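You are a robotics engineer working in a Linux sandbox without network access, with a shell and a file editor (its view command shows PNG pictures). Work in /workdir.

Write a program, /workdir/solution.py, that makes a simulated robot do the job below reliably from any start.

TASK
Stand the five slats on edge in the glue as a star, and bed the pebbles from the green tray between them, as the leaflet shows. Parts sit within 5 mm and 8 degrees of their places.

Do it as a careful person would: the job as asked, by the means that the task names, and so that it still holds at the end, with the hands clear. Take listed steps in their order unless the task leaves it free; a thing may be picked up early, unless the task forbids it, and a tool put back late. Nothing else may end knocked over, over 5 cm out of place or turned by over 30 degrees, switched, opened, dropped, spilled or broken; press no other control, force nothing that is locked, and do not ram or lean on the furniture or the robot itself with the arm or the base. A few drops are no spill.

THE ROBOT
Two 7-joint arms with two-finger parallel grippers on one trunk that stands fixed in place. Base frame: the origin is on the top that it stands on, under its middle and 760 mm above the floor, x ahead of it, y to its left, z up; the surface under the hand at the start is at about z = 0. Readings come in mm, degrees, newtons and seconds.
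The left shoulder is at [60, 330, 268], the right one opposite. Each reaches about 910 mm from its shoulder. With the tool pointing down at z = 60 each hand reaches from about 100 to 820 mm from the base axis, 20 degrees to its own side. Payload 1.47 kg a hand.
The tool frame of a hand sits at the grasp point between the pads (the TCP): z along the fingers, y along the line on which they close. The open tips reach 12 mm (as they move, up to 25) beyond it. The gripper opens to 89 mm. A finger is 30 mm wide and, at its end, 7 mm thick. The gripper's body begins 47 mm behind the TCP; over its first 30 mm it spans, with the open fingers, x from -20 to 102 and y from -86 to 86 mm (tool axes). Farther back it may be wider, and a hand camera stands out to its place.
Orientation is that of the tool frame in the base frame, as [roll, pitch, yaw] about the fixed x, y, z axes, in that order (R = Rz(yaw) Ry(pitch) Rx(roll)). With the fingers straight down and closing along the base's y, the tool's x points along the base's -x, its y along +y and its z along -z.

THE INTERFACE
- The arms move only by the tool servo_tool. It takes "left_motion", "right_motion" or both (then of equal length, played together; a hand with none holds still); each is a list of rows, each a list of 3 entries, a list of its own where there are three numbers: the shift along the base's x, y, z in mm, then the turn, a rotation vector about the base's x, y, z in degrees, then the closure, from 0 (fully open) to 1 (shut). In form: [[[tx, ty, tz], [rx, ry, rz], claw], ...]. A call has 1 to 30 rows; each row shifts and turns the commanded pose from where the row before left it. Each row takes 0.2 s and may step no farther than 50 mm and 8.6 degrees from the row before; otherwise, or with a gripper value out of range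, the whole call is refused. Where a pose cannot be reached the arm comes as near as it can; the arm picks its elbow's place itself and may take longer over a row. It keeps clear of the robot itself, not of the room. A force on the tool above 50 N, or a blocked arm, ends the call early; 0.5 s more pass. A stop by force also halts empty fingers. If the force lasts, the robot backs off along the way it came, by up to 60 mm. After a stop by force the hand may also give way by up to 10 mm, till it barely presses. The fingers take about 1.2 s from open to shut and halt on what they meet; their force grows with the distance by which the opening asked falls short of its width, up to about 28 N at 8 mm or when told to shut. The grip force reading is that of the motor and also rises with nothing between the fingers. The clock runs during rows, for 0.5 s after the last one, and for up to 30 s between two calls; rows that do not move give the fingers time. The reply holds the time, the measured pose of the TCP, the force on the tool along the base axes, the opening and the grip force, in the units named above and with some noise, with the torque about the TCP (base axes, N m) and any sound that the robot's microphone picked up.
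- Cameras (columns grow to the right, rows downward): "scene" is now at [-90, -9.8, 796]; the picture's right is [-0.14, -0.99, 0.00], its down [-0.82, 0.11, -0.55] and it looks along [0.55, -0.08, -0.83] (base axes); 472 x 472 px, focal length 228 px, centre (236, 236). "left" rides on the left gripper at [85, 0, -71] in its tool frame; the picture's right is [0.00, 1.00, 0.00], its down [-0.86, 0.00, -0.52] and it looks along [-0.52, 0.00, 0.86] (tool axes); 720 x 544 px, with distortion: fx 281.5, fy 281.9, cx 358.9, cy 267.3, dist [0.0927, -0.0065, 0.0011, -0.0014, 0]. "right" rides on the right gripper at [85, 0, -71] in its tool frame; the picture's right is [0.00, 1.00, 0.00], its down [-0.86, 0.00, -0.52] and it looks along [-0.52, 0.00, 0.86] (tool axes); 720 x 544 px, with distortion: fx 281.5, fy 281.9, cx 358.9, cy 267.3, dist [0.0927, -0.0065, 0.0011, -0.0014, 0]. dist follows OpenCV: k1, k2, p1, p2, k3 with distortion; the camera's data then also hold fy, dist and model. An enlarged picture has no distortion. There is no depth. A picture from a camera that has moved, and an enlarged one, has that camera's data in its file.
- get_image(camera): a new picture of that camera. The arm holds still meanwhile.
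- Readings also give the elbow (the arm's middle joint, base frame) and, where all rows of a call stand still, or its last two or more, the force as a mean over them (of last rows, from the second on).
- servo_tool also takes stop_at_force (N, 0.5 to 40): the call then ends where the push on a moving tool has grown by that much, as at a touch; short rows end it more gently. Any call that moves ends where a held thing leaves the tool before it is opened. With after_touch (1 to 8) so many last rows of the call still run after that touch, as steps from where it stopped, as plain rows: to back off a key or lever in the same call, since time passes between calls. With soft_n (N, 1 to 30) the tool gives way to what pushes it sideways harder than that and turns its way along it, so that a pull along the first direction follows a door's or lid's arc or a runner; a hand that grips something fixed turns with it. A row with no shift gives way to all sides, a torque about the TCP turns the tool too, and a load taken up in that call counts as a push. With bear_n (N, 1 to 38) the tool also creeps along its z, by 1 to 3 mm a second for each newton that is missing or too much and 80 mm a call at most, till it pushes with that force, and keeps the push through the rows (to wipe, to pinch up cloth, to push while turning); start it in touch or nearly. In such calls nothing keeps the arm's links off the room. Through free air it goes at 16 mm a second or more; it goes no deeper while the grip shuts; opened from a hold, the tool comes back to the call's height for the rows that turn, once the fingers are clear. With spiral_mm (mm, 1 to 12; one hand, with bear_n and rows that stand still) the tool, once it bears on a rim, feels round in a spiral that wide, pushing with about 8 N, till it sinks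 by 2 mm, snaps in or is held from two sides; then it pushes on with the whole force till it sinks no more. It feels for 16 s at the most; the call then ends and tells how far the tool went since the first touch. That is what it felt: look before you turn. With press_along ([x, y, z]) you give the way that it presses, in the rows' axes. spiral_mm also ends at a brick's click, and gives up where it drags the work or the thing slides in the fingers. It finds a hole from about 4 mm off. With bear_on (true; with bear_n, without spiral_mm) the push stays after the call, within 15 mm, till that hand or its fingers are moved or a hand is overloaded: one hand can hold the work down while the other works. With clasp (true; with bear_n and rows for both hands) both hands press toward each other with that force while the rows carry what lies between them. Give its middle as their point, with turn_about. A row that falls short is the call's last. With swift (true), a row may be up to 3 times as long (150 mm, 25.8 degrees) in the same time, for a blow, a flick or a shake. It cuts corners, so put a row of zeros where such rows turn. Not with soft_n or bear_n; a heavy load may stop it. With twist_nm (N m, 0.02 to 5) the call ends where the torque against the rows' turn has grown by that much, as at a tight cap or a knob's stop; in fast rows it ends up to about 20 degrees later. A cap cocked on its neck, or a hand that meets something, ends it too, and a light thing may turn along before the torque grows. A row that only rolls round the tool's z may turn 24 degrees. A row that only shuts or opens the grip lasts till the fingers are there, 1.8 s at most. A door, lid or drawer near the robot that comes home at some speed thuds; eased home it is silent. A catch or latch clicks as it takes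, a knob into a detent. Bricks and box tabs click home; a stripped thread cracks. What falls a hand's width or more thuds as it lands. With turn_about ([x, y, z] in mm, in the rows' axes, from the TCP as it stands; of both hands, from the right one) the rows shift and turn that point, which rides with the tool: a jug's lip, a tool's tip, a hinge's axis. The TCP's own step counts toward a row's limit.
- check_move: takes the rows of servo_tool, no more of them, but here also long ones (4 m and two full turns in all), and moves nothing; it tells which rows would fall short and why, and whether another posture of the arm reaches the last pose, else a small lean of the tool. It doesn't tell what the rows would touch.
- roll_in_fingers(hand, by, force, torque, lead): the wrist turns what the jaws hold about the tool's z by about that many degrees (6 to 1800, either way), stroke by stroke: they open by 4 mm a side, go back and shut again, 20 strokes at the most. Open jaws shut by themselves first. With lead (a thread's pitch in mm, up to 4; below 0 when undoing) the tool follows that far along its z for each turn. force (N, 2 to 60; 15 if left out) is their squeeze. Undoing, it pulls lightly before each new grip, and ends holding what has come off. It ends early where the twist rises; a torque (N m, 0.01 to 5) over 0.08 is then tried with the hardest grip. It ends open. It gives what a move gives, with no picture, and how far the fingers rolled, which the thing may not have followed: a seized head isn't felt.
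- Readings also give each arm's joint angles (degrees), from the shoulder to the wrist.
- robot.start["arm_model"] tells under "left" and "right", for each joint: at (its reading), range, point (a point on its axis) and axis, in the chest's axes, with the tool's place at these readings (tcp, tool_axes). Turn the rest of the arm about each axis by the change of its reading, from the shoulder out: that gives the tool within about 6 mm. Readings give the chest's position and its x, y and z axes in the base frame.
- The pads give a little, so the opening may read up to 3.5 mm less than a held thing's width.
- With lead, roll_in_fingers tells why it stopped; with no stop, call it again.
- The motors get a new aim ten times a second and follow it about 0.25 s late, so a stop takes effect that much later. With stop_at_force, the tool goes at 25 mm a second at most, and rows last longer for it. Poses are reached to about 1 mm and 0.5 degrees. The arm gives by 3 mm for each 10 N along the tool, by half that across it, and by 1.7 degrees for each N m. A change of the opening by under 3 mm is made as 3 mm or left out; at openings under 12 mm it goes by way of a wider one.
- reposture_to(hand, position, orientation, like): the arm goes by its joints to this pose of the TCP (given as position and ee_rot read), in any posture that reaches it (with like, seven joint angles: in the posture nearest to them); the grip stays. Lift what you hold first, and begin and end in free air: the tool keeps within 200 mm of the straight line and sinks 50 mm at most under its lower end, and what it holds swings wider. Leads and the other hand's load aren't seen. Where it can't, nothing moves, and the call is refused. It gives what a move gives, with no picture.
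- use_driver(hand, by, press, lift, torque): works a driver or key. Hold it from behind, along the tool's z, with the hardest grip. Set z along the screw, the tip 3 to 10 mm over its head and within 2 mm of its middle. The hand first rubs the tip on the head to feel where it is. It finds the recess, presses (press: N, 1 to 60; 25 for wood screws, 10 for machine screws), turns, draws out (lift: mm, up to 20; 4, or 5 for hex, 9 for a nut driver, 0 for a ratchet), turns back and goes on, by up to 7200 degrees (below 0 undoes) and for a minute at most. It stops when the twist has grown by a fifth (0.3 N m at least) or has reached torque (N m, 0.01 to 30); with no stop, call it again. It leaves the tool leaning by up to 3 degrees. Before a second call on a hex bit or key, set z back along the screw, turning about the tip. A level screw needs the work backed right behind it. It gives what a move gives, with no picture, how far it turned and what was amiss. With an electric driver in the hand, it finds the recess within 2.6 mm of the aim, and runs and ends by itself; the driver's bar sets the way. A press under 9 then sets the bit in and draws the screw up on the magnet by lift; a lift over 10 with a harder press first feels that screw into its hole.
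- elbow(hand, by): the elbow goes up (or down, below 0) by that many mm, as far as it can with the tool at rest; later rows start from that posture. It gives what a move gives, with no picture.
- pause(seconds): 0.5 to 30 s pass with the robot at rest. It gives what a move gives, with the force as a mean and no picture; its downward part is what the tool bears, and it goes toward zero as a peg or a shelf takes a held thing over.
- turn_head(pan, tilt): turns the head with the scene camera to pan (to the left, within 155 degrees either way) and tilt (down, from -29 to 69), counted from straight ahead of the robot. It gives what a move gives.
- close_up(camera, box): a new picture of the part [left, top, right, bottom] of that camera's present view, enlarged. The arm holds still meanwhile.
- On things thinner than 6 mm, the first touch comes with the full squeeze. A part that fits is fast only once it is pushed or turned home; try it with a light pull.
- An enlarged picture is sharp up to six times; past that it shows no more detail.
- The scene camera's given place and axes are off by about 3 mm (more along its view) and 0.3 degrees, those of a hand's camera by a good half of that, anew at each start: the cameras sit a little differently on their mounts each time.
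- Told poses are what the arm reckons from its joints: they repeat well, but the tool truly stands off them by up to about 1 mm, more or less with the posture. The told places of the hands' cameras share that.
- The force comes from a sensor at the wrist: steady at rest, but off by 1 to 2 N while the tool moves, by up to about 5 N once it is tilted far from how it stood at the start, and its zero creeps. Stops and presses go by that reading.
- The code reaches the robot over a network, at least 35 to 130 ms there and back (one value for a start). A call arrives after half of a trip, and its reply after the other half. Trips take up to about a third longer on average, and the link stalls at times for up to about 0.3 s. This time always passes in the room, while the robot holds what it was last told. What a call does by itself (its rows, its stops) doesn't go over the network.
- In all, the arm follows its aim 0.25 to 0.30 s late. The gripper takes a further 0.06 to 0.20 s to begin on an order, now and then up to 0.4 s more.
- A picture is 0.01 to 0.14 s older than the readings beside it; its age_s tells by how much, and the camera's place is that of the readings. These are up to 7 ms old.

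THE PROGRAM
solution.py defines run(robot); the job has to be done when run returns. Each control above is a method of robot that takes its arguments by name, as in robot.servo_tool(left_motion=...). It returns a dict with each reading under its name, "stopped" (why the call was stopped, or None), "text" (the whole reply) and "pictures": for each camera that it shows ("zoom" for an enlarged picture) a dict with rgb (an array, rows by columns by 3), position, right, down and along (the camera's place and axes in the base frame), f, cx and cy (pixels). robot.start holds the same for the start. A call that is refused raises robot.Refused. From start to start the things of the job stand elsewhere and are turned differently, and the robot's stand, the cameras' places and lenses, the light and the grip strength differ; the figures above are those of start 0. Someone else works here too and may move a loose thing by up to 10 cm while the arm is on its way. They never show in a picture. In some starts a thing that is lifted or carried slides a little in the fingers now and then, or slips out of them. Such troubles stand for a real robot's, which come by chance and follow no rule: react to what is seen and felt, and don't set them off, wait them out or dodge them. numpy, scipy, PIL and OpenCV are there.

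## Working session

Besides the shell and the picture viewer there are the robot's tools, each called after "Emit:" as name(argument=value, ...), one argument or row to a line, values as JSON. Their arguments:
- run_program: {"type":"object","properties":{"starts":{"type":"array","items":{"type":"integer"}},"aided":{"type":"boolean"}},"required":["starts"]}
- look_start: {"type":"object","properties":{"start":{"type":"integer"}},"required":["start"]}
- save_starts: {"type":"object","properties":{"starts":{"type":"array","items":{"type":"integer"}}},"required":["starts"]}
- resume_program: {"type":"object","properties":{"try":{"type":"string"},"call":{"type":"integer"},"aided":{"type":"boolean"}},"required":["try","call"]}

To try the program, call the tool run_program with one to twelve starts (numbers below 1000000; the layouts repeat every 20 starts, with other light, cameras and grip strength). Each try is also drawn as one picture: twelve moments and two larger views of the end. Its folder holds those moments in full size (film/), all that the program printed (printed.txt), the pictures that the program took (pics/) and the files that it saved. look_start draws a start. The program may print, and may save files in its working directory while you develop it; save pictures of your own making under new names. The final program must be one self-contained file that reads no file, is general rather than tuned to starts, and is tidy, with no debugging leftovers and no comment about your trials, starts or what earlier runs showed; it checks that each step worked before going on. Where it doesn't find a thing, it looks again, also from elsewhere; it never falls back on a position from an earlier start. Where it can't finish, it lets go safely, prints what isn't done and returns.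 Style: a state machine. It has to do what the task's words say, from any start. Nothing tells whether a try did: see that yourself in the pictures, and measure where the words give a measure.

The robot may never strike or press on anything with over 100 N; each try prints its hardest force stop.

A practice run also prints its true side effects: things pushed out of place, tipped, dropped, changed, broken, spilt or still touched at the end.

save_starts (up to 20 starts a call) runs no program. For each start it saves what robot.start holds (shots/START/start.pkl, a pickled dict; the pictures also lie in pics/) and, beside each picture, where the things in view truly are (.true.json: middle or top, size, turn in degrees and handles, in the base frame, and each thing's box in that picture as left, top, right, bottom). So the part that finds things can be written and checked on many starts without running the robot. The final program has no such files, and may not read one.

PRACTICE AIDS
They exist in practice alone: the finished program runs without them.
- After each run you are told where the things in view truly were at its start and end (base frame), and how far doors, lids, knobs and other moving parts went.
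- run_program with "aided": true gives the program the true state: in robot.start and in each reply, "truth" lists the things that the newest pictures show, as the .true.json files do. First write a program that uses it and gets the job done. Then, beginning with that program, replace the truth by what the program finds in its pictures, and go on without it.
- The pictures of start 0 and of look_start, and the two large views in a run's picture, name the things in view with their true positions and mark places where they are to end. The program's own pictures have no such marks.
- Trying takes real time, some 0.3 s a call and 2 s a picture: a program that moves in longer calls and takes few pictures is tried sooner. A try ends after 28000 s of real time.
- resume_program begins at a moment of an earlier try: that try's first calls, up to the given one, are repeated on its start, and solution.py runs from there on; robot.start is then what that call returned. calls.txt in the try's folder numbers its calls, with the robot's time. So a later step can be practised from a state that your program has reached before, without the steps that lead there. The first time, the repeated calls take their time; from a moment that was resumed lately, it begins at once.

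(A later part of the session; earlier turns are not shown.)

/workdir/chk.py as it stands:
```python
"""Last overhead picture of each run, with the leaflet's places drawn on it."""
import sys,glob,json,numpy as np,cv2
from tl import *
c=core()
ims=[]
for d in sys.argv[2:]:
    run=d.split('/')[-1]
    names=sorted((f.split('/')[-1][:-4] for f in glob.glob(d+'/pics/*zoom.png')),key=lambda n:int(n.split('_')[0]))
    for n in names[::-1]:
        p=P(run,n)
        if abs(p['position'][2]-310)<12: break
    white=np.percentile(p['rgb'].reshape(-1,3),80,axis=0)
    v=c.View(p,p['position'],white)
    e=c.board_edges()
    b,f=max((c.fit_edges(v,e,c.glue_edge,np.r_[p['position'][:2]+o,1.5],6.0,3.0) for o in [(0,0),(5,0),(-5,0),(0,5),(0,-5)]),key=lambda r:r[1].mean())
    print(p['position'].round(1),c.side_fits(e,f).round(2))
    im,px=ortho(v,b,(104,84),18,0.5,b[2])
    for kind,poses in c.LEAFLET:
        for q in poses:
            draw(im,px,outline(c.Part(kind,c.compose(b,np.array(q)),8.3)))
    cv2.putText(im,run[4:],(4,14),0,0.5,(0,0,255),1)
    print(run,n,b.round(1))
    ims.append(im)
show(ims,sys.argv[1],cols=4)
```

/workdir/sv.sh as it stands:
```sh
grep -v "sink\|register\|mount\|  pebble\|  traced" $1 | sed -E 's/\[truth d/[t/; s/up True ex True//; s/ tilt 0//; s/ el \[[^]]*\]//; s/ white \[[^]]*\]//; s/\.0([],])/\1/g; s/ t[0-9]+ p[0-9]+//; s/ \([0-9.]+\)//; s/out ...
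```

Emit:
run_program(
  starts=[208,202,332,346,354,384,353,368],
)

```text
start 208: the program ran to its end; ended at 1423 s after 707 calls; force stops 0; side effects: none; picture: runs/049_start208/film.png
truly, at the start (base frame, mm): painted slat middle [337.0, 202.0, 19.0], turned -108.0 degrees; painted slat middle [325.0, 164.0, 19.0], turned -108.0 degrees; painted slat middle [312.0, 126.0, 19.0], turned -108.0 degrees; painted slat middle [300.0, 88.0, 19.0], turned -108.0 degrees; painted slat middle [288.0, 50.0, 19.0], turned -108.0 degrees; oval pebble middle [504.0, -304.0, 13.0], turned -5.0 degrees; oval pebble middle [450.0, -453.0, 13.0], turned 4.0 degrees; oval pebble middle [509.0, -452.0, 12.0], turned -11.0 degrees; oval pebble middle [395.0, -352.0, 12.0], turned -10.0 degrees; oval pebble middle [509.0, -399.0, 12.0], turned -10.0 degrees; oval pebble middle [396.0, -251.0, 12.0], turned 4.0 degrees; oval pebble middle [508.0, -252.0, 12.0], turned -23.0 degrees; oval pebble middle [393.0, -303.0, 12.0], turned -20.0 degrees; oval pebble middle [396.0, -453.0, 12.0], turned -15.0 degrees; oval pebble middle [450.0, -367.0, 12.0], turned -160.0 degrees; oval pebble middle [448.0, -303.0, 12.0], turned 16.0 degrees
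truly, at the end (base frame, mm): painted slat middle [307.0, -134.0, 19.0], turned 129.0 degrees; painted slat middle [412.0, -131.0, 19.0], turned -127.0 degrees; painted slat middle [305.0, -57.0, 19.0], turned -126.0 degrees; painted slat middle [359.0, -94.0, 19.0], turned -178.0 degrees; painted slat middle [411.0, -56.0, 19.0], turned 130.0 degrees; oval pebble middle [315.0, -97.0, 17.0], turned 2.0 degrees; oval pebble middle [401.0, -94.0, 17.0], turned 0.0 degrees; oval pebble middle [434.0, -114.0, 17.0], turned -68.0 degrees; oval pebble middle [283.0, -76.0, 17.0], turned -69.0 degrees; oval pebble middle [281.0, -116.0, 17.0], turned -104.0 degrees; oval pebble middle [434.0, -71.0, 17.0], turned -109.0 degrees; oval pebble middle [337.0, -51.0, 16.0], turned -74.0 degrees; oval pebble middle [338.0, -139.0, 16.0], turned -103.0 degrees; oval pebble middle [381.0, -50.0, 16.0], turned -104.0 degrees; oval pebble middle [379.0, -139.0, 16.0], turned -74.0 degrees; oval pebble middle [313.0, -157.0, 16.0], turned -145.0 degrees
truly, parts that move: blower fan turns from 0 (shut) to 360 (open) degrees: -0 at the start, -0 to -0 on the way, -0 at the end
PICK: the tan part has shifted in the fingers
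PICK: the black part has shifted in the fingers
The star is complete.

start 202: the program ran to its end; ended at 1206 s after 628 calls; force stops 0; side effects: none; picture: runs/049_start202/film.png
truly, at the start (base frame, mm): painted slat middle [308.0, 251.0, 19.0], turned -58.0 degrees; painted slat middle [329.0, 217.0, 19.0], turned -58.0 degrees; painted slat middle [350.0, 183.0, 19.0], turned -58.0 degrees; painted slat middle [371.0, 149.0, 19.0], turned -58.0 degrees; painted slat middle [392.0, 115.0, 19.0], turned -58.0 degrees; oval pebble middle [504.0, -254.0, 13.0], turned -5.0 degrees; oval pebble middle [450.0, -403.0, 13.0], turned 4.0 degrees; oval pebble middle [509.0, -402.0, 12.0], turned -11.0 degrees; oval pebble middle [395.0, -302.0, 12.0], turned -10.0 degrees; oval pebble middle [509.0, -350.0, 12.0], turned -10.0 degrees; oval pebble middle [396.0, -201.0, 12.0], turned 4.0 degrees; oval pebble middle [507.0, -202.0, 12.0], turned -23.0 degrees; oval pebble middle [393.0, -253.0, 12.0], turned -20.0 degrees; oval pebble middle [396.0, -403.0, 12.0], turned -15.0 degrees; oval pebble middle [449.0, -303.0, 12.0], turned 12.0 degrees; oval pebble middle [448.0, -253.0, 12.0], turned 16.0 degrees
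truly, at the end (base frame, mm): painted slat middle [308.0, -85.0, 19.0], turned -50.0 degrees; painted slat middle [306.0, -8.0, 19.0], turned -126.0 degrees; painted slat middle [409.0, -4.0, 19.0], turned -50.0 degrees; painted slat middle [359.0, -45.0, 19.0], turned 2.0 degrees; painted slat middle [412.0, -81.0, 19.0], turned -126.0 degrees; oval pebble middle [315.0, -47.0, 17.0], turned 3.0 degrees; oval pebble middle [402.0, -42.0, 17.0], turned 2.0 degrees; oval pebble middle [283.0, -66.0, 17.0], turned -107.0 degrees; oval pebble middle [283.0, -27.0, 17.0], turned -69.0 degrees; oval pebble middle [437.0, -58.0, 17.0], turned -68.0 degrees; oval pebble middle [435.0, -21.0, 17.0], turned -108.0 degrees; oval pebble middle [338.0, -1.0, 16.0], turned -74.0 degrees; oval pebble middle [382.0, -86.0, 16.0], turned -73.0 degrees; oval pebble middle [339.0, -88.0, 16.0], turned -102.0 degrees; oval pebble middle [312.0, 15.0, 16.0], turned -34.0 degrees; oval pebble middle [314.0, -106.0, 16.0], turned -144.0 degrees
truly, parts that move: blower dial turns from 0 (shut) to 100 (open) degrees: 0 at the start, 0 to 0 on the way, 0 at the end
The star is complete.

start 332: the program ran to its end; ended at 1341 s after 674 calls; force stops 0; side effects: none; picture: runs/049_start332/film.png
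truly, at the start (base frame, mm): painted slat middle [378.0, 272.0, 19.0], turned -104.0 degrees; painted slat middle [369.0, 233.0, 19.0], turned -104.0 degrees; painted slat middle [359.0, 194.0, 19.0], turned -104.0 degrees; painted slat middle [350.0, 155.0, 19.0], turned -104.0 degrees; painted slat middle [341.0, 116.0, 19.0], turned -104.0 degrees; oval pebble middle [504.0, -254.0, 13.0], turned -5.0 degrees; oval pebble middle [450.0, -403.0, 13.0], turned 4.0 degrees; oval pebble middle [509.0, -402.0, 12.0], turned -11.0 degrees; oval pebble middle [395.0, -302.0, 12.0], turned -10.0 degrees; oval pebble middle [509.0, -350.0, 12.0], turned -10.0 degrees; oval pebble middle [396.0, -201.0, 12.0], turned 4.0 degrees; oval pebble middle [507.0, -202.0, 12.0], turned -23.0 degrees; oval pebble middle [393.0, -253.0, 12.0], turned -20.0 degrees; oval pebble middle [396.0, -403.0, 12.0], turned -15.0 degrees; oval pebble middle [449.0, -303.0, 12.0], turned 12.0 degrees; oval pebble middle [448.0, -253.0, 12.0], turned 16.0 degrees
truly, at the end (base frame, mm): painted slat middle [306.0, -84.0, 19.0], turned 130.0 degrees; painted slat middle [410.0, -81.0, 19.0], turned -126.0 degrees; painted slat middle [304.0, -8.0, 19.0], turned -125.0 degrees; painted slat middle [407.0, -5.0, 19.0], turned 130.0 degrees; painted slat middle [356.0, -44.0, 19.0], turned -179.0 degrees; oval pebble middle [315.0, -47.0, 17.0], turned 1.0 degrees; oval pebble middle [280.0, -67.0, 17.0], turned -107.0 degrees; oval pebble middle [281.0, -26.0, 17.0], turned -69.0 degrees; oval pebble middle [433.0, -21.0, 17.0], turned -108.0 degrees; oval pebble middle [378.0, 1.0, 17.0], turned -103.0 degrees; oval pebble middle [379.0, -88.0, 17.0], turned -76.0 degrees; oval pebble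 middle [338.0, -91.0, 17.0], turned -105.0 degrees; oval pebble middle [404.0, -107.0, 16.0], turned -35.0 degrees; oval pebble middle [401.0, 17.0, 16.0], turned -143.0 degrees; oval pebble middle [312.0, -107.0, 16.0], turned -142.0 degrees; speckled round pebble middle [313.0, -443.0, 10.0], turned -109.0 degrees
PICK: the tan part has shifted in the fingers
The star is complete.

start 346: the program ran to its end; ended at 1758 s after 863 calls; force stops 0; side effects: none; picture: runs/049_start346/film.png
truly, at the start (base frame, mm): painted slat middle [319.0, 367.0, 19.0], turned -82.0 degrees; painted slat middle [325.0, 327.0, 19.0], turned -82.0 degrees; painted slat middle [331.0, 287.0, 19.0], turned -82.0 degrees; painted slat middle [337.0, 248.0, 19.0], turned -82.0 degrees; painted slat middle [342.0, 208.0, 19.0], turned -82.0 degrees; oval pebble middle [504.0, -154.0, 13.0], turned -5.0 degrees; oval pebble middle [450.0, -303.0, 13.0], turned 4.0 degrees; oval pebble middle [509.0, -302.0, 12.0], turned -11.0 degrees; oval pebble middle [395.0, -202.0, 12.0], turned -10.0 degrees; oval pebble middle [495.0, -253.0, 12.0], turned 163.0 degrees; oval pebble middle [396.0, -101.0, 12.0], turned 4.0 degrees; oval pebble middle [507.0, -102.0, 12.0], turned -23.0 degrees; oval pebble middle [393.0, -153.0, 12.0], turned -20.0 degrees; oval pebble middle [396.0, -303.0, 12.0], turned -15.0 degrees; oval pebble middle [449.0, -203.0, 12.0], turned 12.0 degrees; oval pebble middle [448.0, -153.0, 12.0], turned 16.0 degrees
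truly, at the end (base frame, mm): painted slat middle [305.0, 16.0, 19.0], turned -51.0 degrees; painted slat middle [410.0, 21.0, 19.0], turned -127.0 degrees; painted slat middle [304.0, 94.0, 19.0], turned -127.0 degrees; painted slat middle [409.0, 98.0, 19.0], turned -51.0 degrees; painted slat middle [358.0, 58.0, 19.0], turned 1.0 degrees; oval pebble middle [432.0, 80.0, 17.0], turned -108.0 degrees; oval pebble middle [284.0, 77.0, 17.0], turned -68.0 degrees; oval pebble middle [379.0, 17.0, 16.0], turned -72.0 degrees; oval pebble middle [380.0, 100.0, 16.0], turned -105.0 degrees; oval pebble middle [402.0, 120.0, 16.0], turned -143.0 degrees; oval pebble middle [405.0, -1.0, 16.0], turned -34.0 degrees; speckled round pebble middle [319.0, -491.0, 9.0], turned 159.0 degrees; small angular pebble middle [321.0, -475.0, 7.0], turned -178.0 degrees; small round pebble middle [316.0, -467.0, 6.0], turned -152.0 degrees; veined angular pebble middle [292.0, -481.0, 10.0], turned 53.0 degrees; large angular pebble middle [303.0, -415.0, 9.0], turned 79.0 degrees
PICK: the left arm was stopped as it rose: stopped in row 5 (left hand): the held thing left the tool; the commanded pose is now the measured one
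CARRY: the tan part has shifted in the fingers
CARRY: the tan part has shifted in the fingers
PICK: the tan part has shifted in the fingers
SET_DOWN: the tan part has left the fingers
SET_DOWN: the black part came to rest 15 mm above the glue
PICK: the fingers closed to 0.0 mm on a width of 21.0 mm
SET_DOWN: the black part came to rest 16 mm above the glue
The star is complete.

start 354: the program ran to its end; ended at 1593 s after 773 calls; force stops 0; side effects: none; picture: runs/049_start354/film.png
truly, at the start (base frame, mm): painted slat middle [355.0, 260.0, 19.0], turned -78.0 degrees; painted slat middle [363.0, 221.0, 19.0], turned -78.0 degrees; painted slat middle [372.0, 182.0, 19.0], turned -78.0 degrees; painted slat middle [380.0, 142.0, 19.0], turned -78.0 degrees; painted slat middle [388.0, 103.0, 19.0], turned -78.0 degrees; oval pebble middle [504.0, -254.0, 13.0], turned -5.0 degrees; oval pebble middle [450.0, -403.0, 13.0], turned 4.0 degrees; oval pebble middle [509.0, -402.0, 12.0], turned -11.0 degrees; oval pebble middle [395.0, -302.0, 12.0], turned -10.0 degrees; oval pebble middle [509.0, -349.0, 12.0], turned -10.0 degrees; oval pebble middle [396.0, -201.0, 12.0], turned 4.0 degrees; oval pebble middle [508.0, -202.0, 12.0], turned -23.0 degrees; oval pebble middle [393.0, -253.0, 12.0], turned -20.0 degrees; oval pebble middle [396.0, -403.0, 12.0], turned -15.0 degrees; oval pebble middle [449.0, -303.0, 12.0], turned 12.0 degrees; oval pebble middle [448.0, -253.0, 12.0], turned 16.0 degrees
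truly, at the end (base frame, mm): painted slat middle [308.0, -85.0, 19.0], turned -50.0 degrees; painted slat middle [412.0, -82.0, 19.0], turned -126.0 degrees; painted slat middle [306.0, -7.0, 19.0], turned -126.0 degrees; painted slat middle [410.0, -5.0, 19.0], turned -50.0 degrees; painted slat middle [360.0, -44.0, 19.0], turned 2.0 degrees; oval pebble middle [316.0, -46.0, 17.0], turned 1.0 degrees; oval pebble middle [403.0, -43.0, 17.0], turned 1.0 degrees; oval pebble middle [281.0, -26.0, 17.0], turned -68.0 degrees; oval pebble middle [283.0, -66.0, 17.0], turned -104.0 degrees; oval pebble middle [435.0, -22.0, 17.0], turned -109.0 degrees; oval pebble middle [337.0, -1.0, 16.0], turned -74.0 degrees; oval pebble middle [382.0, -87.0, 16.0], turned -75.0 degrees; oval pebble middle [381.0, 0.0, 16.0], turned -103.0 degrees; oval pebble middle [338.0, -90.0, 16.0], turned -103.0 degrees; oval pebble middle [316.0, -109.0, 16.0], turned -144.0 degrees; oval pebble middle [402.0, 17.0, 16.0], turned -142.0 degrees
CARRY: the tan part has shifted in the fingers
SET_DOWN: the tan part has shifted in the fingers
PICK: the tan part has shifted in the fingers
The star is complete.

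start 384: the program ran to its end; ended at 1294 s after 638 calls; force stops 0; side effects: none; picture: runs/049_start384/film.png
truly, at the start (base frame, mm): painted slat middle [312.0, 267.0, 19.0], turned -83.0 degrees; painted slat middle [317.0, 227.0, 19.0], turned -83.0 degrees; painted slat middle [321.0, 187.0, 19.0], turned -83.0 degrees; painted slat middle [326.0, 147.0, 19.0], turned -83.0 degrees; painted slat middle [331.0, 108.0, 19.0], turned -83.0 degrees; oval pebble middle [504.0, -254.0, 13.0], turned -5.0 degrees; oval pebble middle [450.0, -403.0, 13.0], turned 4.0 degrees; oval pebble middle [509.0, -402.0, 12.0], turned -11.0 degrees; oval pebble middle [395.0, -302.0, 12.0], turned -10.0 degrees; oval pebble middle [509.0, -349.0, 12.0], turned -10.0 degrees; oval pebble middle [396.0, -201.0, 12.0], turned 4.0 degrees; oval pebble middle [508.0, -202.0, 12.0], turned -23.0 degrees; oval pebble middle [393.0, -253.0, 12.0], turned -20.0 degrees; oval pebble middle [396.0, -403.0, 12.0], turned -15.0 degrees; oval pebble middle [449.0, -303.0, 12.0], turned 12.0 degrees; oval pebble middle [448.0, -253.0, 12.0], turned 16.0 degrees
truly, at the end (base frame, mm): painted slat middle [307.0, -85.0, 19.0], turned -50.0 degrees; painted slat middle [410.0, -81.0, 19.0], turned -127.0 degrees; painted slat middle [306.0, -7.0, 19.0], turned -127.0 degrees; painted slat middle [409.0, -5.0, 19.0], turned -51.0 degrees; painted slat middle [357.0, -45.0, 19.0], turned 2.0 degrees; oval pebble middle [316.0, -46.0, 17.0], turned 1.0 degrees; oval pebble middle [282.0, -26.0, 17.0], turned -69.0 degrees; oval pebble middle [282.0, -65.0, 17.0], turned -105.0 degrees; oval pebble middle [434.0, -23.0, 17.0], turned -110.0 degrees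; oval pebble middle [379.0, -2.0, 16.0], turned -104.0 degrees; oval pebble middle [381.0, -88.0, 16.0], turned -75.0 degrees; oval pebble middle [341.0, -91.0, 16.0], turned -104.0 degrees; oval pebble middle [312.0, -108.0, 16.0], turned -144.0 degrees; oval pebble middle [403.0, 18.0, 16.0], turned -143.0 degrees; oval pebble middle [405.0, -105.0, 16.0], turned -34.0 degrees; speckled round pebble middle [313.0, -443.0, 10.0], turned -109.0 degrees
PICK: the left arm was stopped as it rose: stopped in row 5 (left hand): the held thing left the tool; the commanded pose is now the measured one
The star is complete.

start 353: the program ran to its end; ended at 1220 s after 666 calls; force stops 0; side effects: none; picture: runs/049_start353/film.png
truly, at the start (base frame, mm): painted slat middle [423.0, 259.0, 19.0], turned -115.0 degrees; painted slat middle [405.0, 223.0, 19.0], turned -115.0 degrees; painted slat middle [388.0, 187.0, 19.0], turned -115.0 degrees; painted slat middle [371.0, 151.0, 19.0], turned -115.0 degrees; painted slat middle [354.0, 115.0, 19.0], turned -115.0 degrees; oval pebble middle [504.0, -254.0, 13.0], turned -5.0 degrees; oval pebble middle [450.0, -403.0, 13.0], turned 4.0 degrees; oval pebble middle [509.0, -402.0, 12.0], turned -11.0 degrees; oval pebble middle [395.0, -302.0, 12.0], turned -10.0 degrees; oval pebble middle [509.0, -350.0, 12.0], turned -10.0 degrees; oval pebble middle [396.0, -201.0, 12.0], turned 4.0 degrees; oval pebble middle [507.0, -202.0, 12.0], turned -23.0 degrees; oval pebble middle [393.0, -253.0, 12.0], turned -20.0 degrees; oval pebble middle [396.0, -403.0, 12.0], turned -15.0 degrees; oval pebble middle [442.0, -292.0, 12.0], turned -1.0 degrees; oval pebble middle [448.0, -253.0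, 12.0], turned 16.0 degrees
truly, at the end (base frame, mm): painted slat middle [309.0, -84.0, 19.0], turned 130.0 degrees; painted slat middle [412.0, -81.0, 19.0], turned -126.0 degrees; painted slat middle [306.0, -8.0, 19.0], turned -126.0 degrees; painted slat middle [411.0, -4.0, 19.0], turned 130.0 degrees; painted slat middle [360.0, -44.0, 19.0], turned -178.0 degrees; oval pebble middle [317.0, -46.0, 17.0], turned 0.0 degrees; oval pebble middle [284.0, -65.0, 17.0], turned -105.0 degrees; oval pebble middle [283.0, -26.0, 17.0], turned -69.0 degrees; oval pebble middle [435.0, -21.0, 17.0], turned -108.0 degrees; oval pebble middle [381.0, -1.0, 16.0], turned -103.0 degrees; oval pebble middle [383.0, -86.0, 16.0], turned -75.0 degrees; oval pebble middle [338.0, -1.0, 16.0], turned -74.0 degrees; oval pebble middle [340.0, -87.0, 16.0], turned -104.0 degrees; oval pebble middle [315.0, -107.0, 16.0], turned -143.0 degrees; oval pebble middle [406.0, 19.0, 16.0], turned -142.0 degrees; oval pebble middle [406.0, -105.0, 16.0], turned -34.0 degrees
The star is complete.

start 368: the program ran to its end; ended at 1275 s after 650 calls; force stops 0; side effects: none; picture: runs/049_start368/film.png
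truly, at the start (base frame, mm): painted slat middle [337.0, 202.0, 19.0], turned -108.0 degrees; painted slat middle [325.0, 164.0, 19.0], turned -108.0 degrees; painted slat middle [312.0, 126.0, 19.0], turned -108.0 degrees; painted slat middle [300.0, 88.0, 19.0], turned -108.0 degrees; painted slat middle [288.0, 50.0, 19.0], turned -108.0 degrees; oval pebble middle [504.0, -304.0, 13.0], turned -5.0 degrees; oval pebble middle [450.0, -453.0, 13.0], turned 4.0 degrees; oval pebble middle [509.0, -452.0, 12.0], turned -11.0 degrees; oval pebble middle [395.0, -352.0, 12.0], turned -10.0 degrees; oval pebble middle [509.0, -399.0, 12.0], turned -10.0 degrees; oval pebble middle [396.0, -251.0, 12.0], turned 4.0 degrees; oval pebble middle [508.0, -252.0, 12.0], turned -23.0 degrees; oval pebble middle [393.0, -303.0, 12.0], turned -20.0 degrees; oval pebble middle [396.0, -453.0, 12.0], turned -15.0 degrees; oval pebble middle [450.0, -367.0, 12.0], turned -160.0 degrees; oval pebble middle [448.0, -303.0, 12.0], turned 16.0 degrees
truly, at the end (base frame, mm): painted slat middle [308.0, -135.0, 19.0], turned 130.0 degrees; painted slat middle [411.0, -132.0, 19.0], turned -127.0 degrees; painted slat middle [306.0, -59.0, 19.0], turned -126.0 degrees; painted slat middle [410.0, -56.0, 19.0], turned 129.0 degrees; painted slat middle [358.0, -94.0, 19.0], turned -178.0 degrees; oval pebble middle [315.0, -99.0, 17.0], turned 1.0 degrees; oval pebble middle [401.0, -96.0, 17.0], turned 1.0 degrees; oval pebble middle [284.0, -117.0, 17.0], turned -108.0 degrees; oval pebble middle [283.0, -77.0, 17.0], turned -69.0 degrees; oval pebble middle [437.0, -112.0, 17.0], turned -69.0 degrees; oval pebble middle [435.0, -73.0, 17.0], turned -108.0 degrees; oval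 pebble middle [336.0, -52.0, 16.0], turned -74.0 degrees; oval pebble middle [381.0, -138.0, 16.0], turned -73.0 degrees; oval pebble middle [381.0, -51.0, 16.0], turned -103.0 degrees; oval pebble middle [338.0, -139.0, 16.0], turned -103.0 degrees; oval pebble middle [314.0, -160.0, 16.0], turned -145.0 degrees
truly, parts that move: blower fan turns from 0 (shut) to 360 (open) degrees: -0 at the start, -0 to -0 on the way, -0 at the end
CARRY: the grey part has shifted in the fingers
The star is complete.
```

```bash
cd /workdir; python chk.py tmp/x.png runs/049_start* >/dev/null; python an19.py black 99; for s in 208 332 346 354 384; do echo "== $s"; sh sv.sh runs/049_start$s/log.txt | grep -n "!!\|STRAY\|roll\|TEXT" | cut -c1-150 | head -24; done; sh sv.sh runs/049_start346/log.txt | sed -n 60,125p | grep -v "set_down\|find\|recover" | cut -c1-140
```

```text
110 0; 111 0; 112 0; 113 0; 114 0; 115 0; 116 0; 117 0; 118 0; 119 0; 120 0; 121 0; 209 0; 322 0; 332 1; 346 1; 354 2; 356 0; 384 1; 399 0; 202 0; 208 0; 332 0; 346 0; 353 0; 354 0; 368 0; 384 0; 
== 208
16:       STRAY slat [54, 39.2, 38.3] True True 0.79 
96:!! PICK: the tan part has shifted in the fingers
147:       STRAY black [23.2, 45.1, -104.2] True True 0.96 
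152:!! PICK: the black part has shifted in the fingers
212:!! The star is complete.
== 332
88:!! PICK: the tan part has shifted in the fingers
106:       STRAY black [21.8, -47, -75.7] True True 0.95 
202:!! The star is complete.
== 346
7:!! PICK: the left arm was stopped as it rose: stopped in row 5 (left hand): the held thing left the tool; the commanded pose is now the measured one
30:       STRAY slat [-52.9, 39.7, -37.5] True True 0.82 
77:!! CARRY: the tan part has shifted in the fingers
93:!! CARRY: the tan part has shifted in the fingers
111:       STRAY tan [78, -22.2, -70.3] True True 0.84 
116:!! PICK: the tan part has shifted in the fingers
121:!! SET_DOWN: the tan part has left the fingers
168:!! SET_DOWN: the black part came to rest 15 mm above the glue
179:       STRAY black [23.6, 45, -103.7] True True 0.94 
192:!! PICK: the fingers closed to 0.0 mm on a width of 21.0 mm
200:!! SET_DOWN: the black part came to rest 16 mm above the glue
273:!! The star is complete.
== 354
62:!! CARRY: the tan part has shifted in the fingers
72:!! SET_DOWN: the tan part has shifted in the fingers
97:       STRAY tan [-77.4, -20.4, -103.5] True True 0.81 
102:!! PICK: the tan part has shifted in the fingers
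166:       STRAY black [24, 44.1, -104.2] True True 0.94 
223:!! The star is complete.
== 384
28:!! PICK: the left arm was stopped as it rose: stopped in row 5 (left hand): the held thing left the tool; the commanded pose is now the measured on
187:!! The star is complete.
215 plan red grasp [-0.4, 0.1, 260] w 28.9 4.5 4.0 cost 3.5 to ASIDE shift [443.7, -263.3, 4.1] room 6.6
223 pick [450.2, -302.7, 76.5, 264.2, -0.4, 0.3] op 27.1 j [26, 1, -22, 145, -0, 34, -80] [451.2, -302.7, 4.1]
225 carry [443.7, -264.2, 76.7, 264.2, 0.1, 0.2] op 27.1 j [29, 0, -19, 145, 0, 34, -75] 
232 review board [360.16, 54.17, 1.62] n 6
236 plan red grasp [-10, -0.5, 180] w 24.1 4.5 4.0 cost 1.3 to [-42.6, -0.3, -1] shift [-1, -0.5] room 0.9
244 pick [435.9, -263.6, 76.2, 182.6, -0.1, 0.5] op 23.7 j [18, -1, -8, 146, -1, 35, 8] [445.5, -262.7, 2.8]
247 carry [306.1, 51.9, 75.8, 180.4, 0.2, -0] op 23.7 j [42, 11, 15, 131, -5, 38, 60] 
256 review board [360.04, 54.93, 1.46] n 7
       red [-42.6, -0.3, -1] err [-0.9, -0.8, 0.8] 1.2  
260 plan tan grasp [-0.1, 4, 85] w 28.9 4.5 4.0 cost 0.1 to [75.2, 19.8, -110] shift [0, -0] room 1.4
268 pick [398.2, -97.2, 76.2, 89.3, -0.1, 0.1] op 28.1 j [26, 4, 9, 140, -1, 36, 126] [398.2, -101.3, 4.4]
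270 carry [438.7, 75, 75.7, 336.6, 0, 0.1] op 26.9 j [13, 33, 39, 106, -26, 50, -92] 
!! CARRY: the tan part has shifted in the fingers
274 carry [444.2, -259.6, 75.9, 89.6, -0.1, 0.1] op 26.9 j [7, 1, 4, 145, 0, 35, 101] 
281 review board [360.05, 54.57, 1.4] n 7
285 plan tan grasp [0.2, 7, 85] w 28.9 4.5 4.0 cost 0.2 to [75.2, 19.8, -110] shift [-0, -0] room 3.2
293 pick [399.2, -195.1, 76.1, 74.5, 0.2, -0.1] op 28.1 j [8, -4, 14, 150, 1, 34, 126] [397.2, -202.6, -10.2]
297 carry [440.8, 73.7, 76.1, 336.5, 0.2, 0.1] op 28.1 j [10, 34, 41, 106, -28, 50, -91] 
307 review board [359.94, 55.03, 1.65] n 8
       tan [75.2, 19.8, -110] err [-0.5, 0, 0.4] 0.5  
311 plan tan grasp [-1, -6.9, 265] w 28.9 4.5 4.0 cost 0.2 to [-75.2, 19.8, -70] shift [0, 0] room 3.5
319 pick [446.9, -269.9, 75.9, 284.4, 0.1, 0.1] op 28.1 j [35, 1, -26, 145, 1, 34, -96] [445.3, -263.5, 19]
320 carry [276.4, 70.6, 75.7, 196.7, 0, 0] op 26.9 j [66, 11, -5, 131, 2, 38, 44] 
!! CARRY: the tan part has shifted in the fingers
323 carry [444.7, -270.2, 75.9, 284.1, 0.1, -0.1] op 26.5 j [36, 1, -27, 145, 1, 35, -96] 
330 review board [360.14, 55.01, 1.59] n 8
334 plan tan grasp [-1, -6.9, 265] w 28.9 4.5 4.0 cost 0.2 to [-75.2, 19.8, -70] shift [-0, 0] room 3.5
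342 pick [448, -270.4, 76.1, 298, 0.1, -0] op 28.1 j [42, 1, -33, 144, 1, 35, -110] [444.9, -263.9, 33.2]
345 carry [277, 70.8, 76.2, 196.6, -0.1, 0.2] op 28.1 j [72, 11, -11, 131, 3, 38, 43] 
354 review board [360.47, 55.16, 1.63] n 9
       tan [-75.2, 19.8, -70] err [2.9, 0.2, 1.1] 2.9  
359 plan tan grasp [0, 0.2, 170] w 23.5 4.5 4.0 cost 1.4 to [75.2, -19.8, -70] shift [1, 0.5] room 0.6
367 pick [495.8, -251.7, 75.8, 333.1, 0, -0] op 22.3 j [121, -27, -110, 132, -37, 45, -116] [495.8, -251.9, 163.2]
371 carry [436.7, 36.3, 76.2, 101.9, -0.1, 0.4] op 22.3 j [173, -38, -123, 112, -40, 53, 149] 
382 review board [359.78, 55.06, 1.61] n 10
       STRAY tan [78, -22.2, -70.3] True True 0.84 
       tan [75.2, -19.8, -70] err [2.8, -2.4, -0.3] 3.7  
382 plan tan grasp [5.8, 12.7, 65] w 28.2 4.5 4.0 cost 4.0 to [75.2, -19.8, -70] shift [0, 0] room 1.3
390 pick [452.8, 34.6, 74.2, 356.5, 0.1, 0.3] op 23.7 j [68, 27, -27, 112, 17, 45, -145] [438.4, 35.1, -68.6]
!! PICK: the tan part has shifted in the fingers
393 carry [469.2, -273.7, 75.7, 311.2, -0.1, -0.1] op 23.7 j [59, 7, -51, 140, 9, 36, -130] 
   STOP stopped in row 8 (right hand): the held thing left the tool; the commanded pose is now the measured one
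!! SET_DOWN: the tan part has left the fingers
397 review board [357.08, 55.67, 1.04] n 9
401 plan tan grasp [-0.4, -0.1, 280] w 28.5 4.5 1.8 cost 5.0 to ASIDE shift [459.7, -263.3, -10.5] room 21.5
```

View /workdir/tmp/x.png

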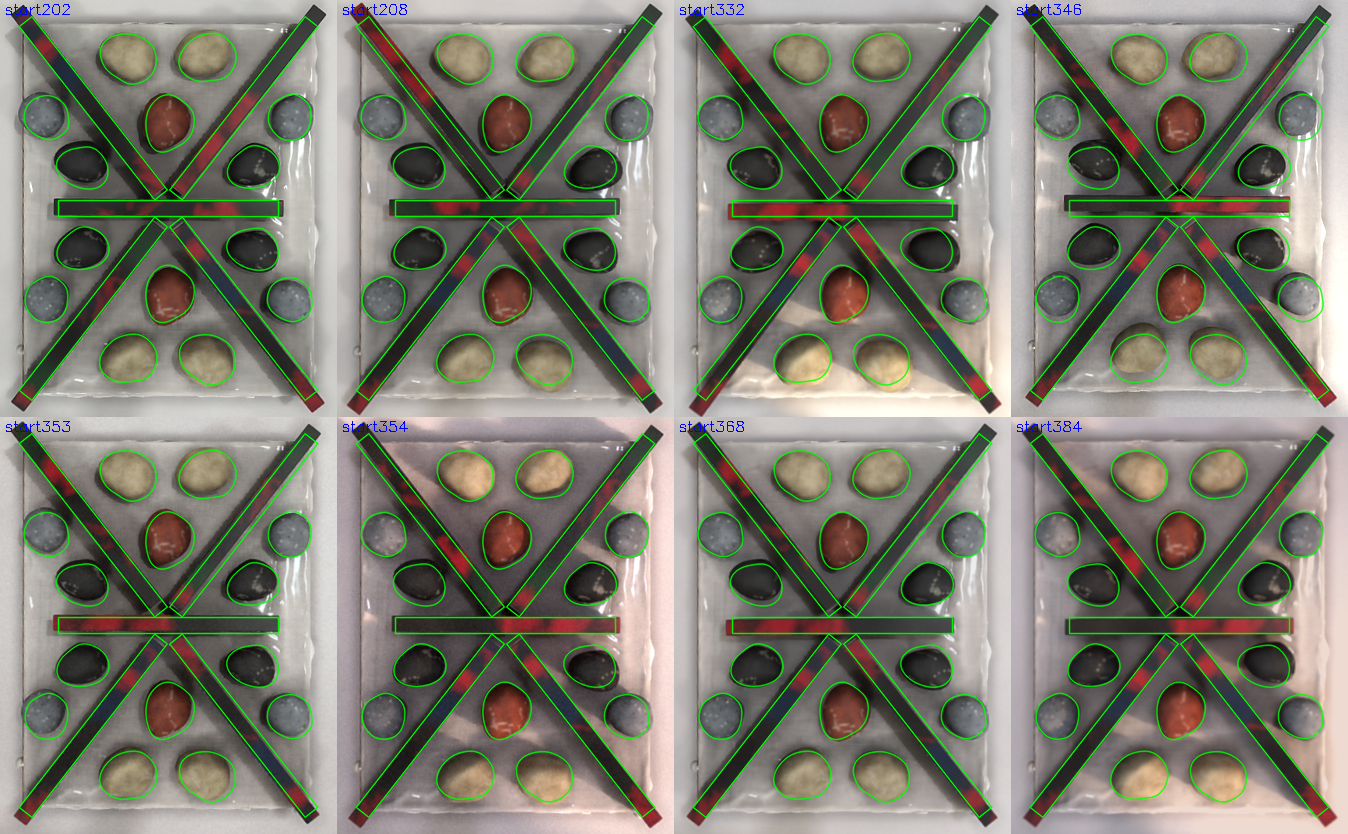

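```bash
cd /workdir; for s in 332 353; do echo == $s; grep -A12 "plan.* black grasp.* to \[" runs/049_start$s/log.txt | grep "plan\|sink" | cut -c1-150 | head -28; done; ls runs/049_start332 runs/049_start332/film | head -40
```

```text
== 332
360 t682 p87 plan (2.9) black grasp [15.9, 1.7, 5.0] w 20.9 4.5 4.0 cost 3.3 to [20.3, -42.6, -75.5] shift [1.9, -1.1] room 0.9
      sink to 47.8 False z 48.7 off [0.4, -0.4, -0.1] F [-0.4, -0.4, -0.1] op 29.1
      sink to 33.8 False z 33.1 off [-0.2, 0.3, 0.0] F [-0.2, -0.3, -0.2] op 29.1
      sink to 41.1 False z 41.0 off [-0.2, -0.0, -0.3] F [-0.3, -0.4, -0.5] op 20.4
      sink to 35.1 True z 37.0 off [0.2, -0.0, 0.2] F [-0.4, -0.3, 0.4] op 20.4
380 t726 p91 plan (3.6) black grasp [16.7, 3.1, 10.0] w 20.9 4.5 1.8 cost 4.6 to [20.3, -42.6, -75.5] shift [0.5, -1.0] room 0.7
      sink to 52.1 False z 52.2 off [-0.1, 0.2, -0.3] F [-0.3, -0.3, -0.6] op 24.4
      sink to 38.1 False z 37.9 off [-0.1, 0.3, 0.2] F [-0.3, -0.1, -0.4] op 24.4
      sink to 41.1 False z 39.9 off [0.0, -0.1, -0.0] F [-0.4, -0.4, -0.4] op 19.9
      sink to 35.1 True z 38.1 off [0.0, 0.3, -0.0] F [-0.4, -0.3, 0.3] op 19.9
427 t822 p101 plan (4.2) black grasp [-16.8, -2.8, 190.0] w 19.8 4.5 4.0 cost 5.3 to [-20.3, 42.6, -75.5] shift [-0.5, 1.0] room 0.5
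      sink to 47.8 False z 48.4 off [-0.2, 0.0, 0.1] F [-0.4, -0.5, -0.5] op 28.0
      sink to 33.8 False z 33.4 off [0.3, -0.3, 0.1] F [-0.1, -0.3, -0.5] op 28.0
      sink to 41.1 False z 40.9 off [-0.3, 0.1, -0.0] F [-0.3, -0.2, -0.4] op 18.8
      sink to 35.1 True z 37.8 off [-0.0, -0.0, -0.0] F [-0.5, -0.4, -0.4] op 18.8
452 t870 p107 plan (2.1) black grasp [-14.9, 1.8, 175.0] w 20.9 4.5 4.0 cost 5.5 to [20.3, 42.6, -104.5] shift [1.1, 1.9] room 0.3
      sink to 47.8 False z 47.4 off [0.1, -0.2, 0.3] F [-0.6, -0.5, -0.2] op 29.1
      sink to 33.8 False z 34.2 off [0.2, -0.5, 0.3] F [-0.6, -0.6, -0.2] op 29.1
      sink to 41.1 False z 41.1 off [-0.2, -0.4, 0.1] F [-0.7, -0.6, -0.6] op 19.9
      sink to 35.1 True z 38.8 off [0.0, 0.0, 0.1] F [-0.8, -0.8, 0.0] op 19.9
499 t967 p117 plan (2.8) black grasp [16.6, -3.8, 345.0] w 20.7 4.5 4.0 cost 6.3 to [-20.3, -42.6, -104.5] shift [-0.1, -2.2] room 0.3
      sink to 47.8 False z 48.5 off [-0.4, 0.3, -0.1] F [-0.9, -0.6, -0.9] op 28.8
      sink to 33.8 False z 33.9 off [-0.6, 0.6, 0.4] F [-0.8, -0.5, -0.6] op 28.8
      sink to 41.1 False z 39.6 off [0.4, -0.7, 0.1] F [-0.9, -0.5, -0.9] op 20.4
      sink to 35.1 True z 37.9 off [0.6, 0.7, -0.4] F [-1.0, -0.2, 0.0] op 20.4
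== 353
367 t666 p86 plan (2.4) black grasp [16.9, 1.8, 5.0] w 20.9 4.5 4.0 cost 3.2 to [20.3, -42.6, -75.5] shift [1.1, -0.0] room 0.5
      sink to 47.8 False z 48.3 off [0.3, 0.2, 0.2] F [0.3, 0.0, 0.3] op 28.4
      sink to 33.8 False z 33.8 off [-0.2, -0.1, 0.1] F [0.4, 0.0, 0.4] op 28.4
      sink to 41.1 False z 41.0 off [-0.3, 0.2, 0.2] F [0.0, 0.2, -0.1] op 19.6
      sink to 35.1 True z 38.2 off [0.1, 0.5, -0.3] F [0.3, 0.0, 0.6] op 19.6
416 t758 p96 plan (4.2) black grasp [17.0, -1.0, 535.0] w 20.8 4.5 4.0 cost 4.5 to [-20.3, -42.6, -104.5] shift [-2.2, 0.1] room 0.9
      sink to 47.8 False z 48.1 off [0.1, 0.1, -0.1] F [0.1, 0.2, 0.1] op 28.4
      sink to 33.8 False z 33.6 off [0.0, -0.1, 0.0] F [0.1, 0.0, 0.1] op 28.4
      sink to 41.1 False z 39.9 off [0.1, 0.2, 0.3] F [0.1, 0.1, -0.1] op 19.6
      sink to 35.1 True z 38.2 off [0.2, 0.3, -0.2] F [-0.1, 0.0, 0.7] op 19.6
445 t809 p103 plan (2.7) black grasp [-14.9, 1.8, 175.0] w 20.9 4.5 4.0 cost 4.6 to [20.3, 42.6, -104.5] shift [1.0, 0.5] room 0.3
      sink to 47.8 False z 47.8 off [-0.3, -0.1, -0.1] F [0.0, 0.4, 0.1] op 28.4
      sink to 33.8 False z 33.5 off [0.0, -0.0, -0.1] F [0.0, 0.3, 0.1] op 28.4
      sink to 41.1 False z 40.2 off [0.1, 0.7, 0.3] F [0.1, 0.2, -0.1] op 20.0
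      sink to 35.1 True z 37.6 off [0.2, -0.2, -0.2] F [-0.2, 0.3, 0.5] op 20.0
494 t902 p113 plan (1.7) black grasp [-16.8, -2.8, 190.0] w 19.8 4.5 4.0 cost 4.8 to [-20.3, 42.6, -75.5] shift [-1.1, 0.0] room 0.9
      sink to 47.8 False z 47.5 off [0.0, 0.7, 0.1] F [-0.3, 0.5, -0.1] op 28.0
      sink to 33.8 False z 33.6 off [-0.2, 0.1, -0.4] F [-0.2, 0.6, -0.3] op 28.0
      sink to 41.1 False z 41.0 off [-0.1, 0.1, -0.1] F [-0.2, 0.4, 0.0] op 19.2
      sink to 35.1 True z 37.7 off [-0.0, 0.4, -0.1] F [-0.1, 0.1, 0.6] op 19.2
runs/049_start332:
calls.txt
film
film.png
log.txt
pics
printed.txt
solution.py
views.pkl

runs/049_start332/film:
00_0s.png
01_46s.png
02_88s.png
03_149s.png
04_221s.png
05_316s.png
06_440s.png
07_612s.png
08_800s.png
09_993s.png
10_1161s.png
11_1341s.png
```

```bash
cd /workdir; cp core.py solution.py; python -c "import ast;ast.parse(open('solution.py').read())"; awk 'length>120' solution.py; grep -n "open(\|truth\|start [0-9]\|pickle" solution.py; python -m pyflakes solution.py 2>&1 | head
```

```text
python3.13: No module named pyflakes
```

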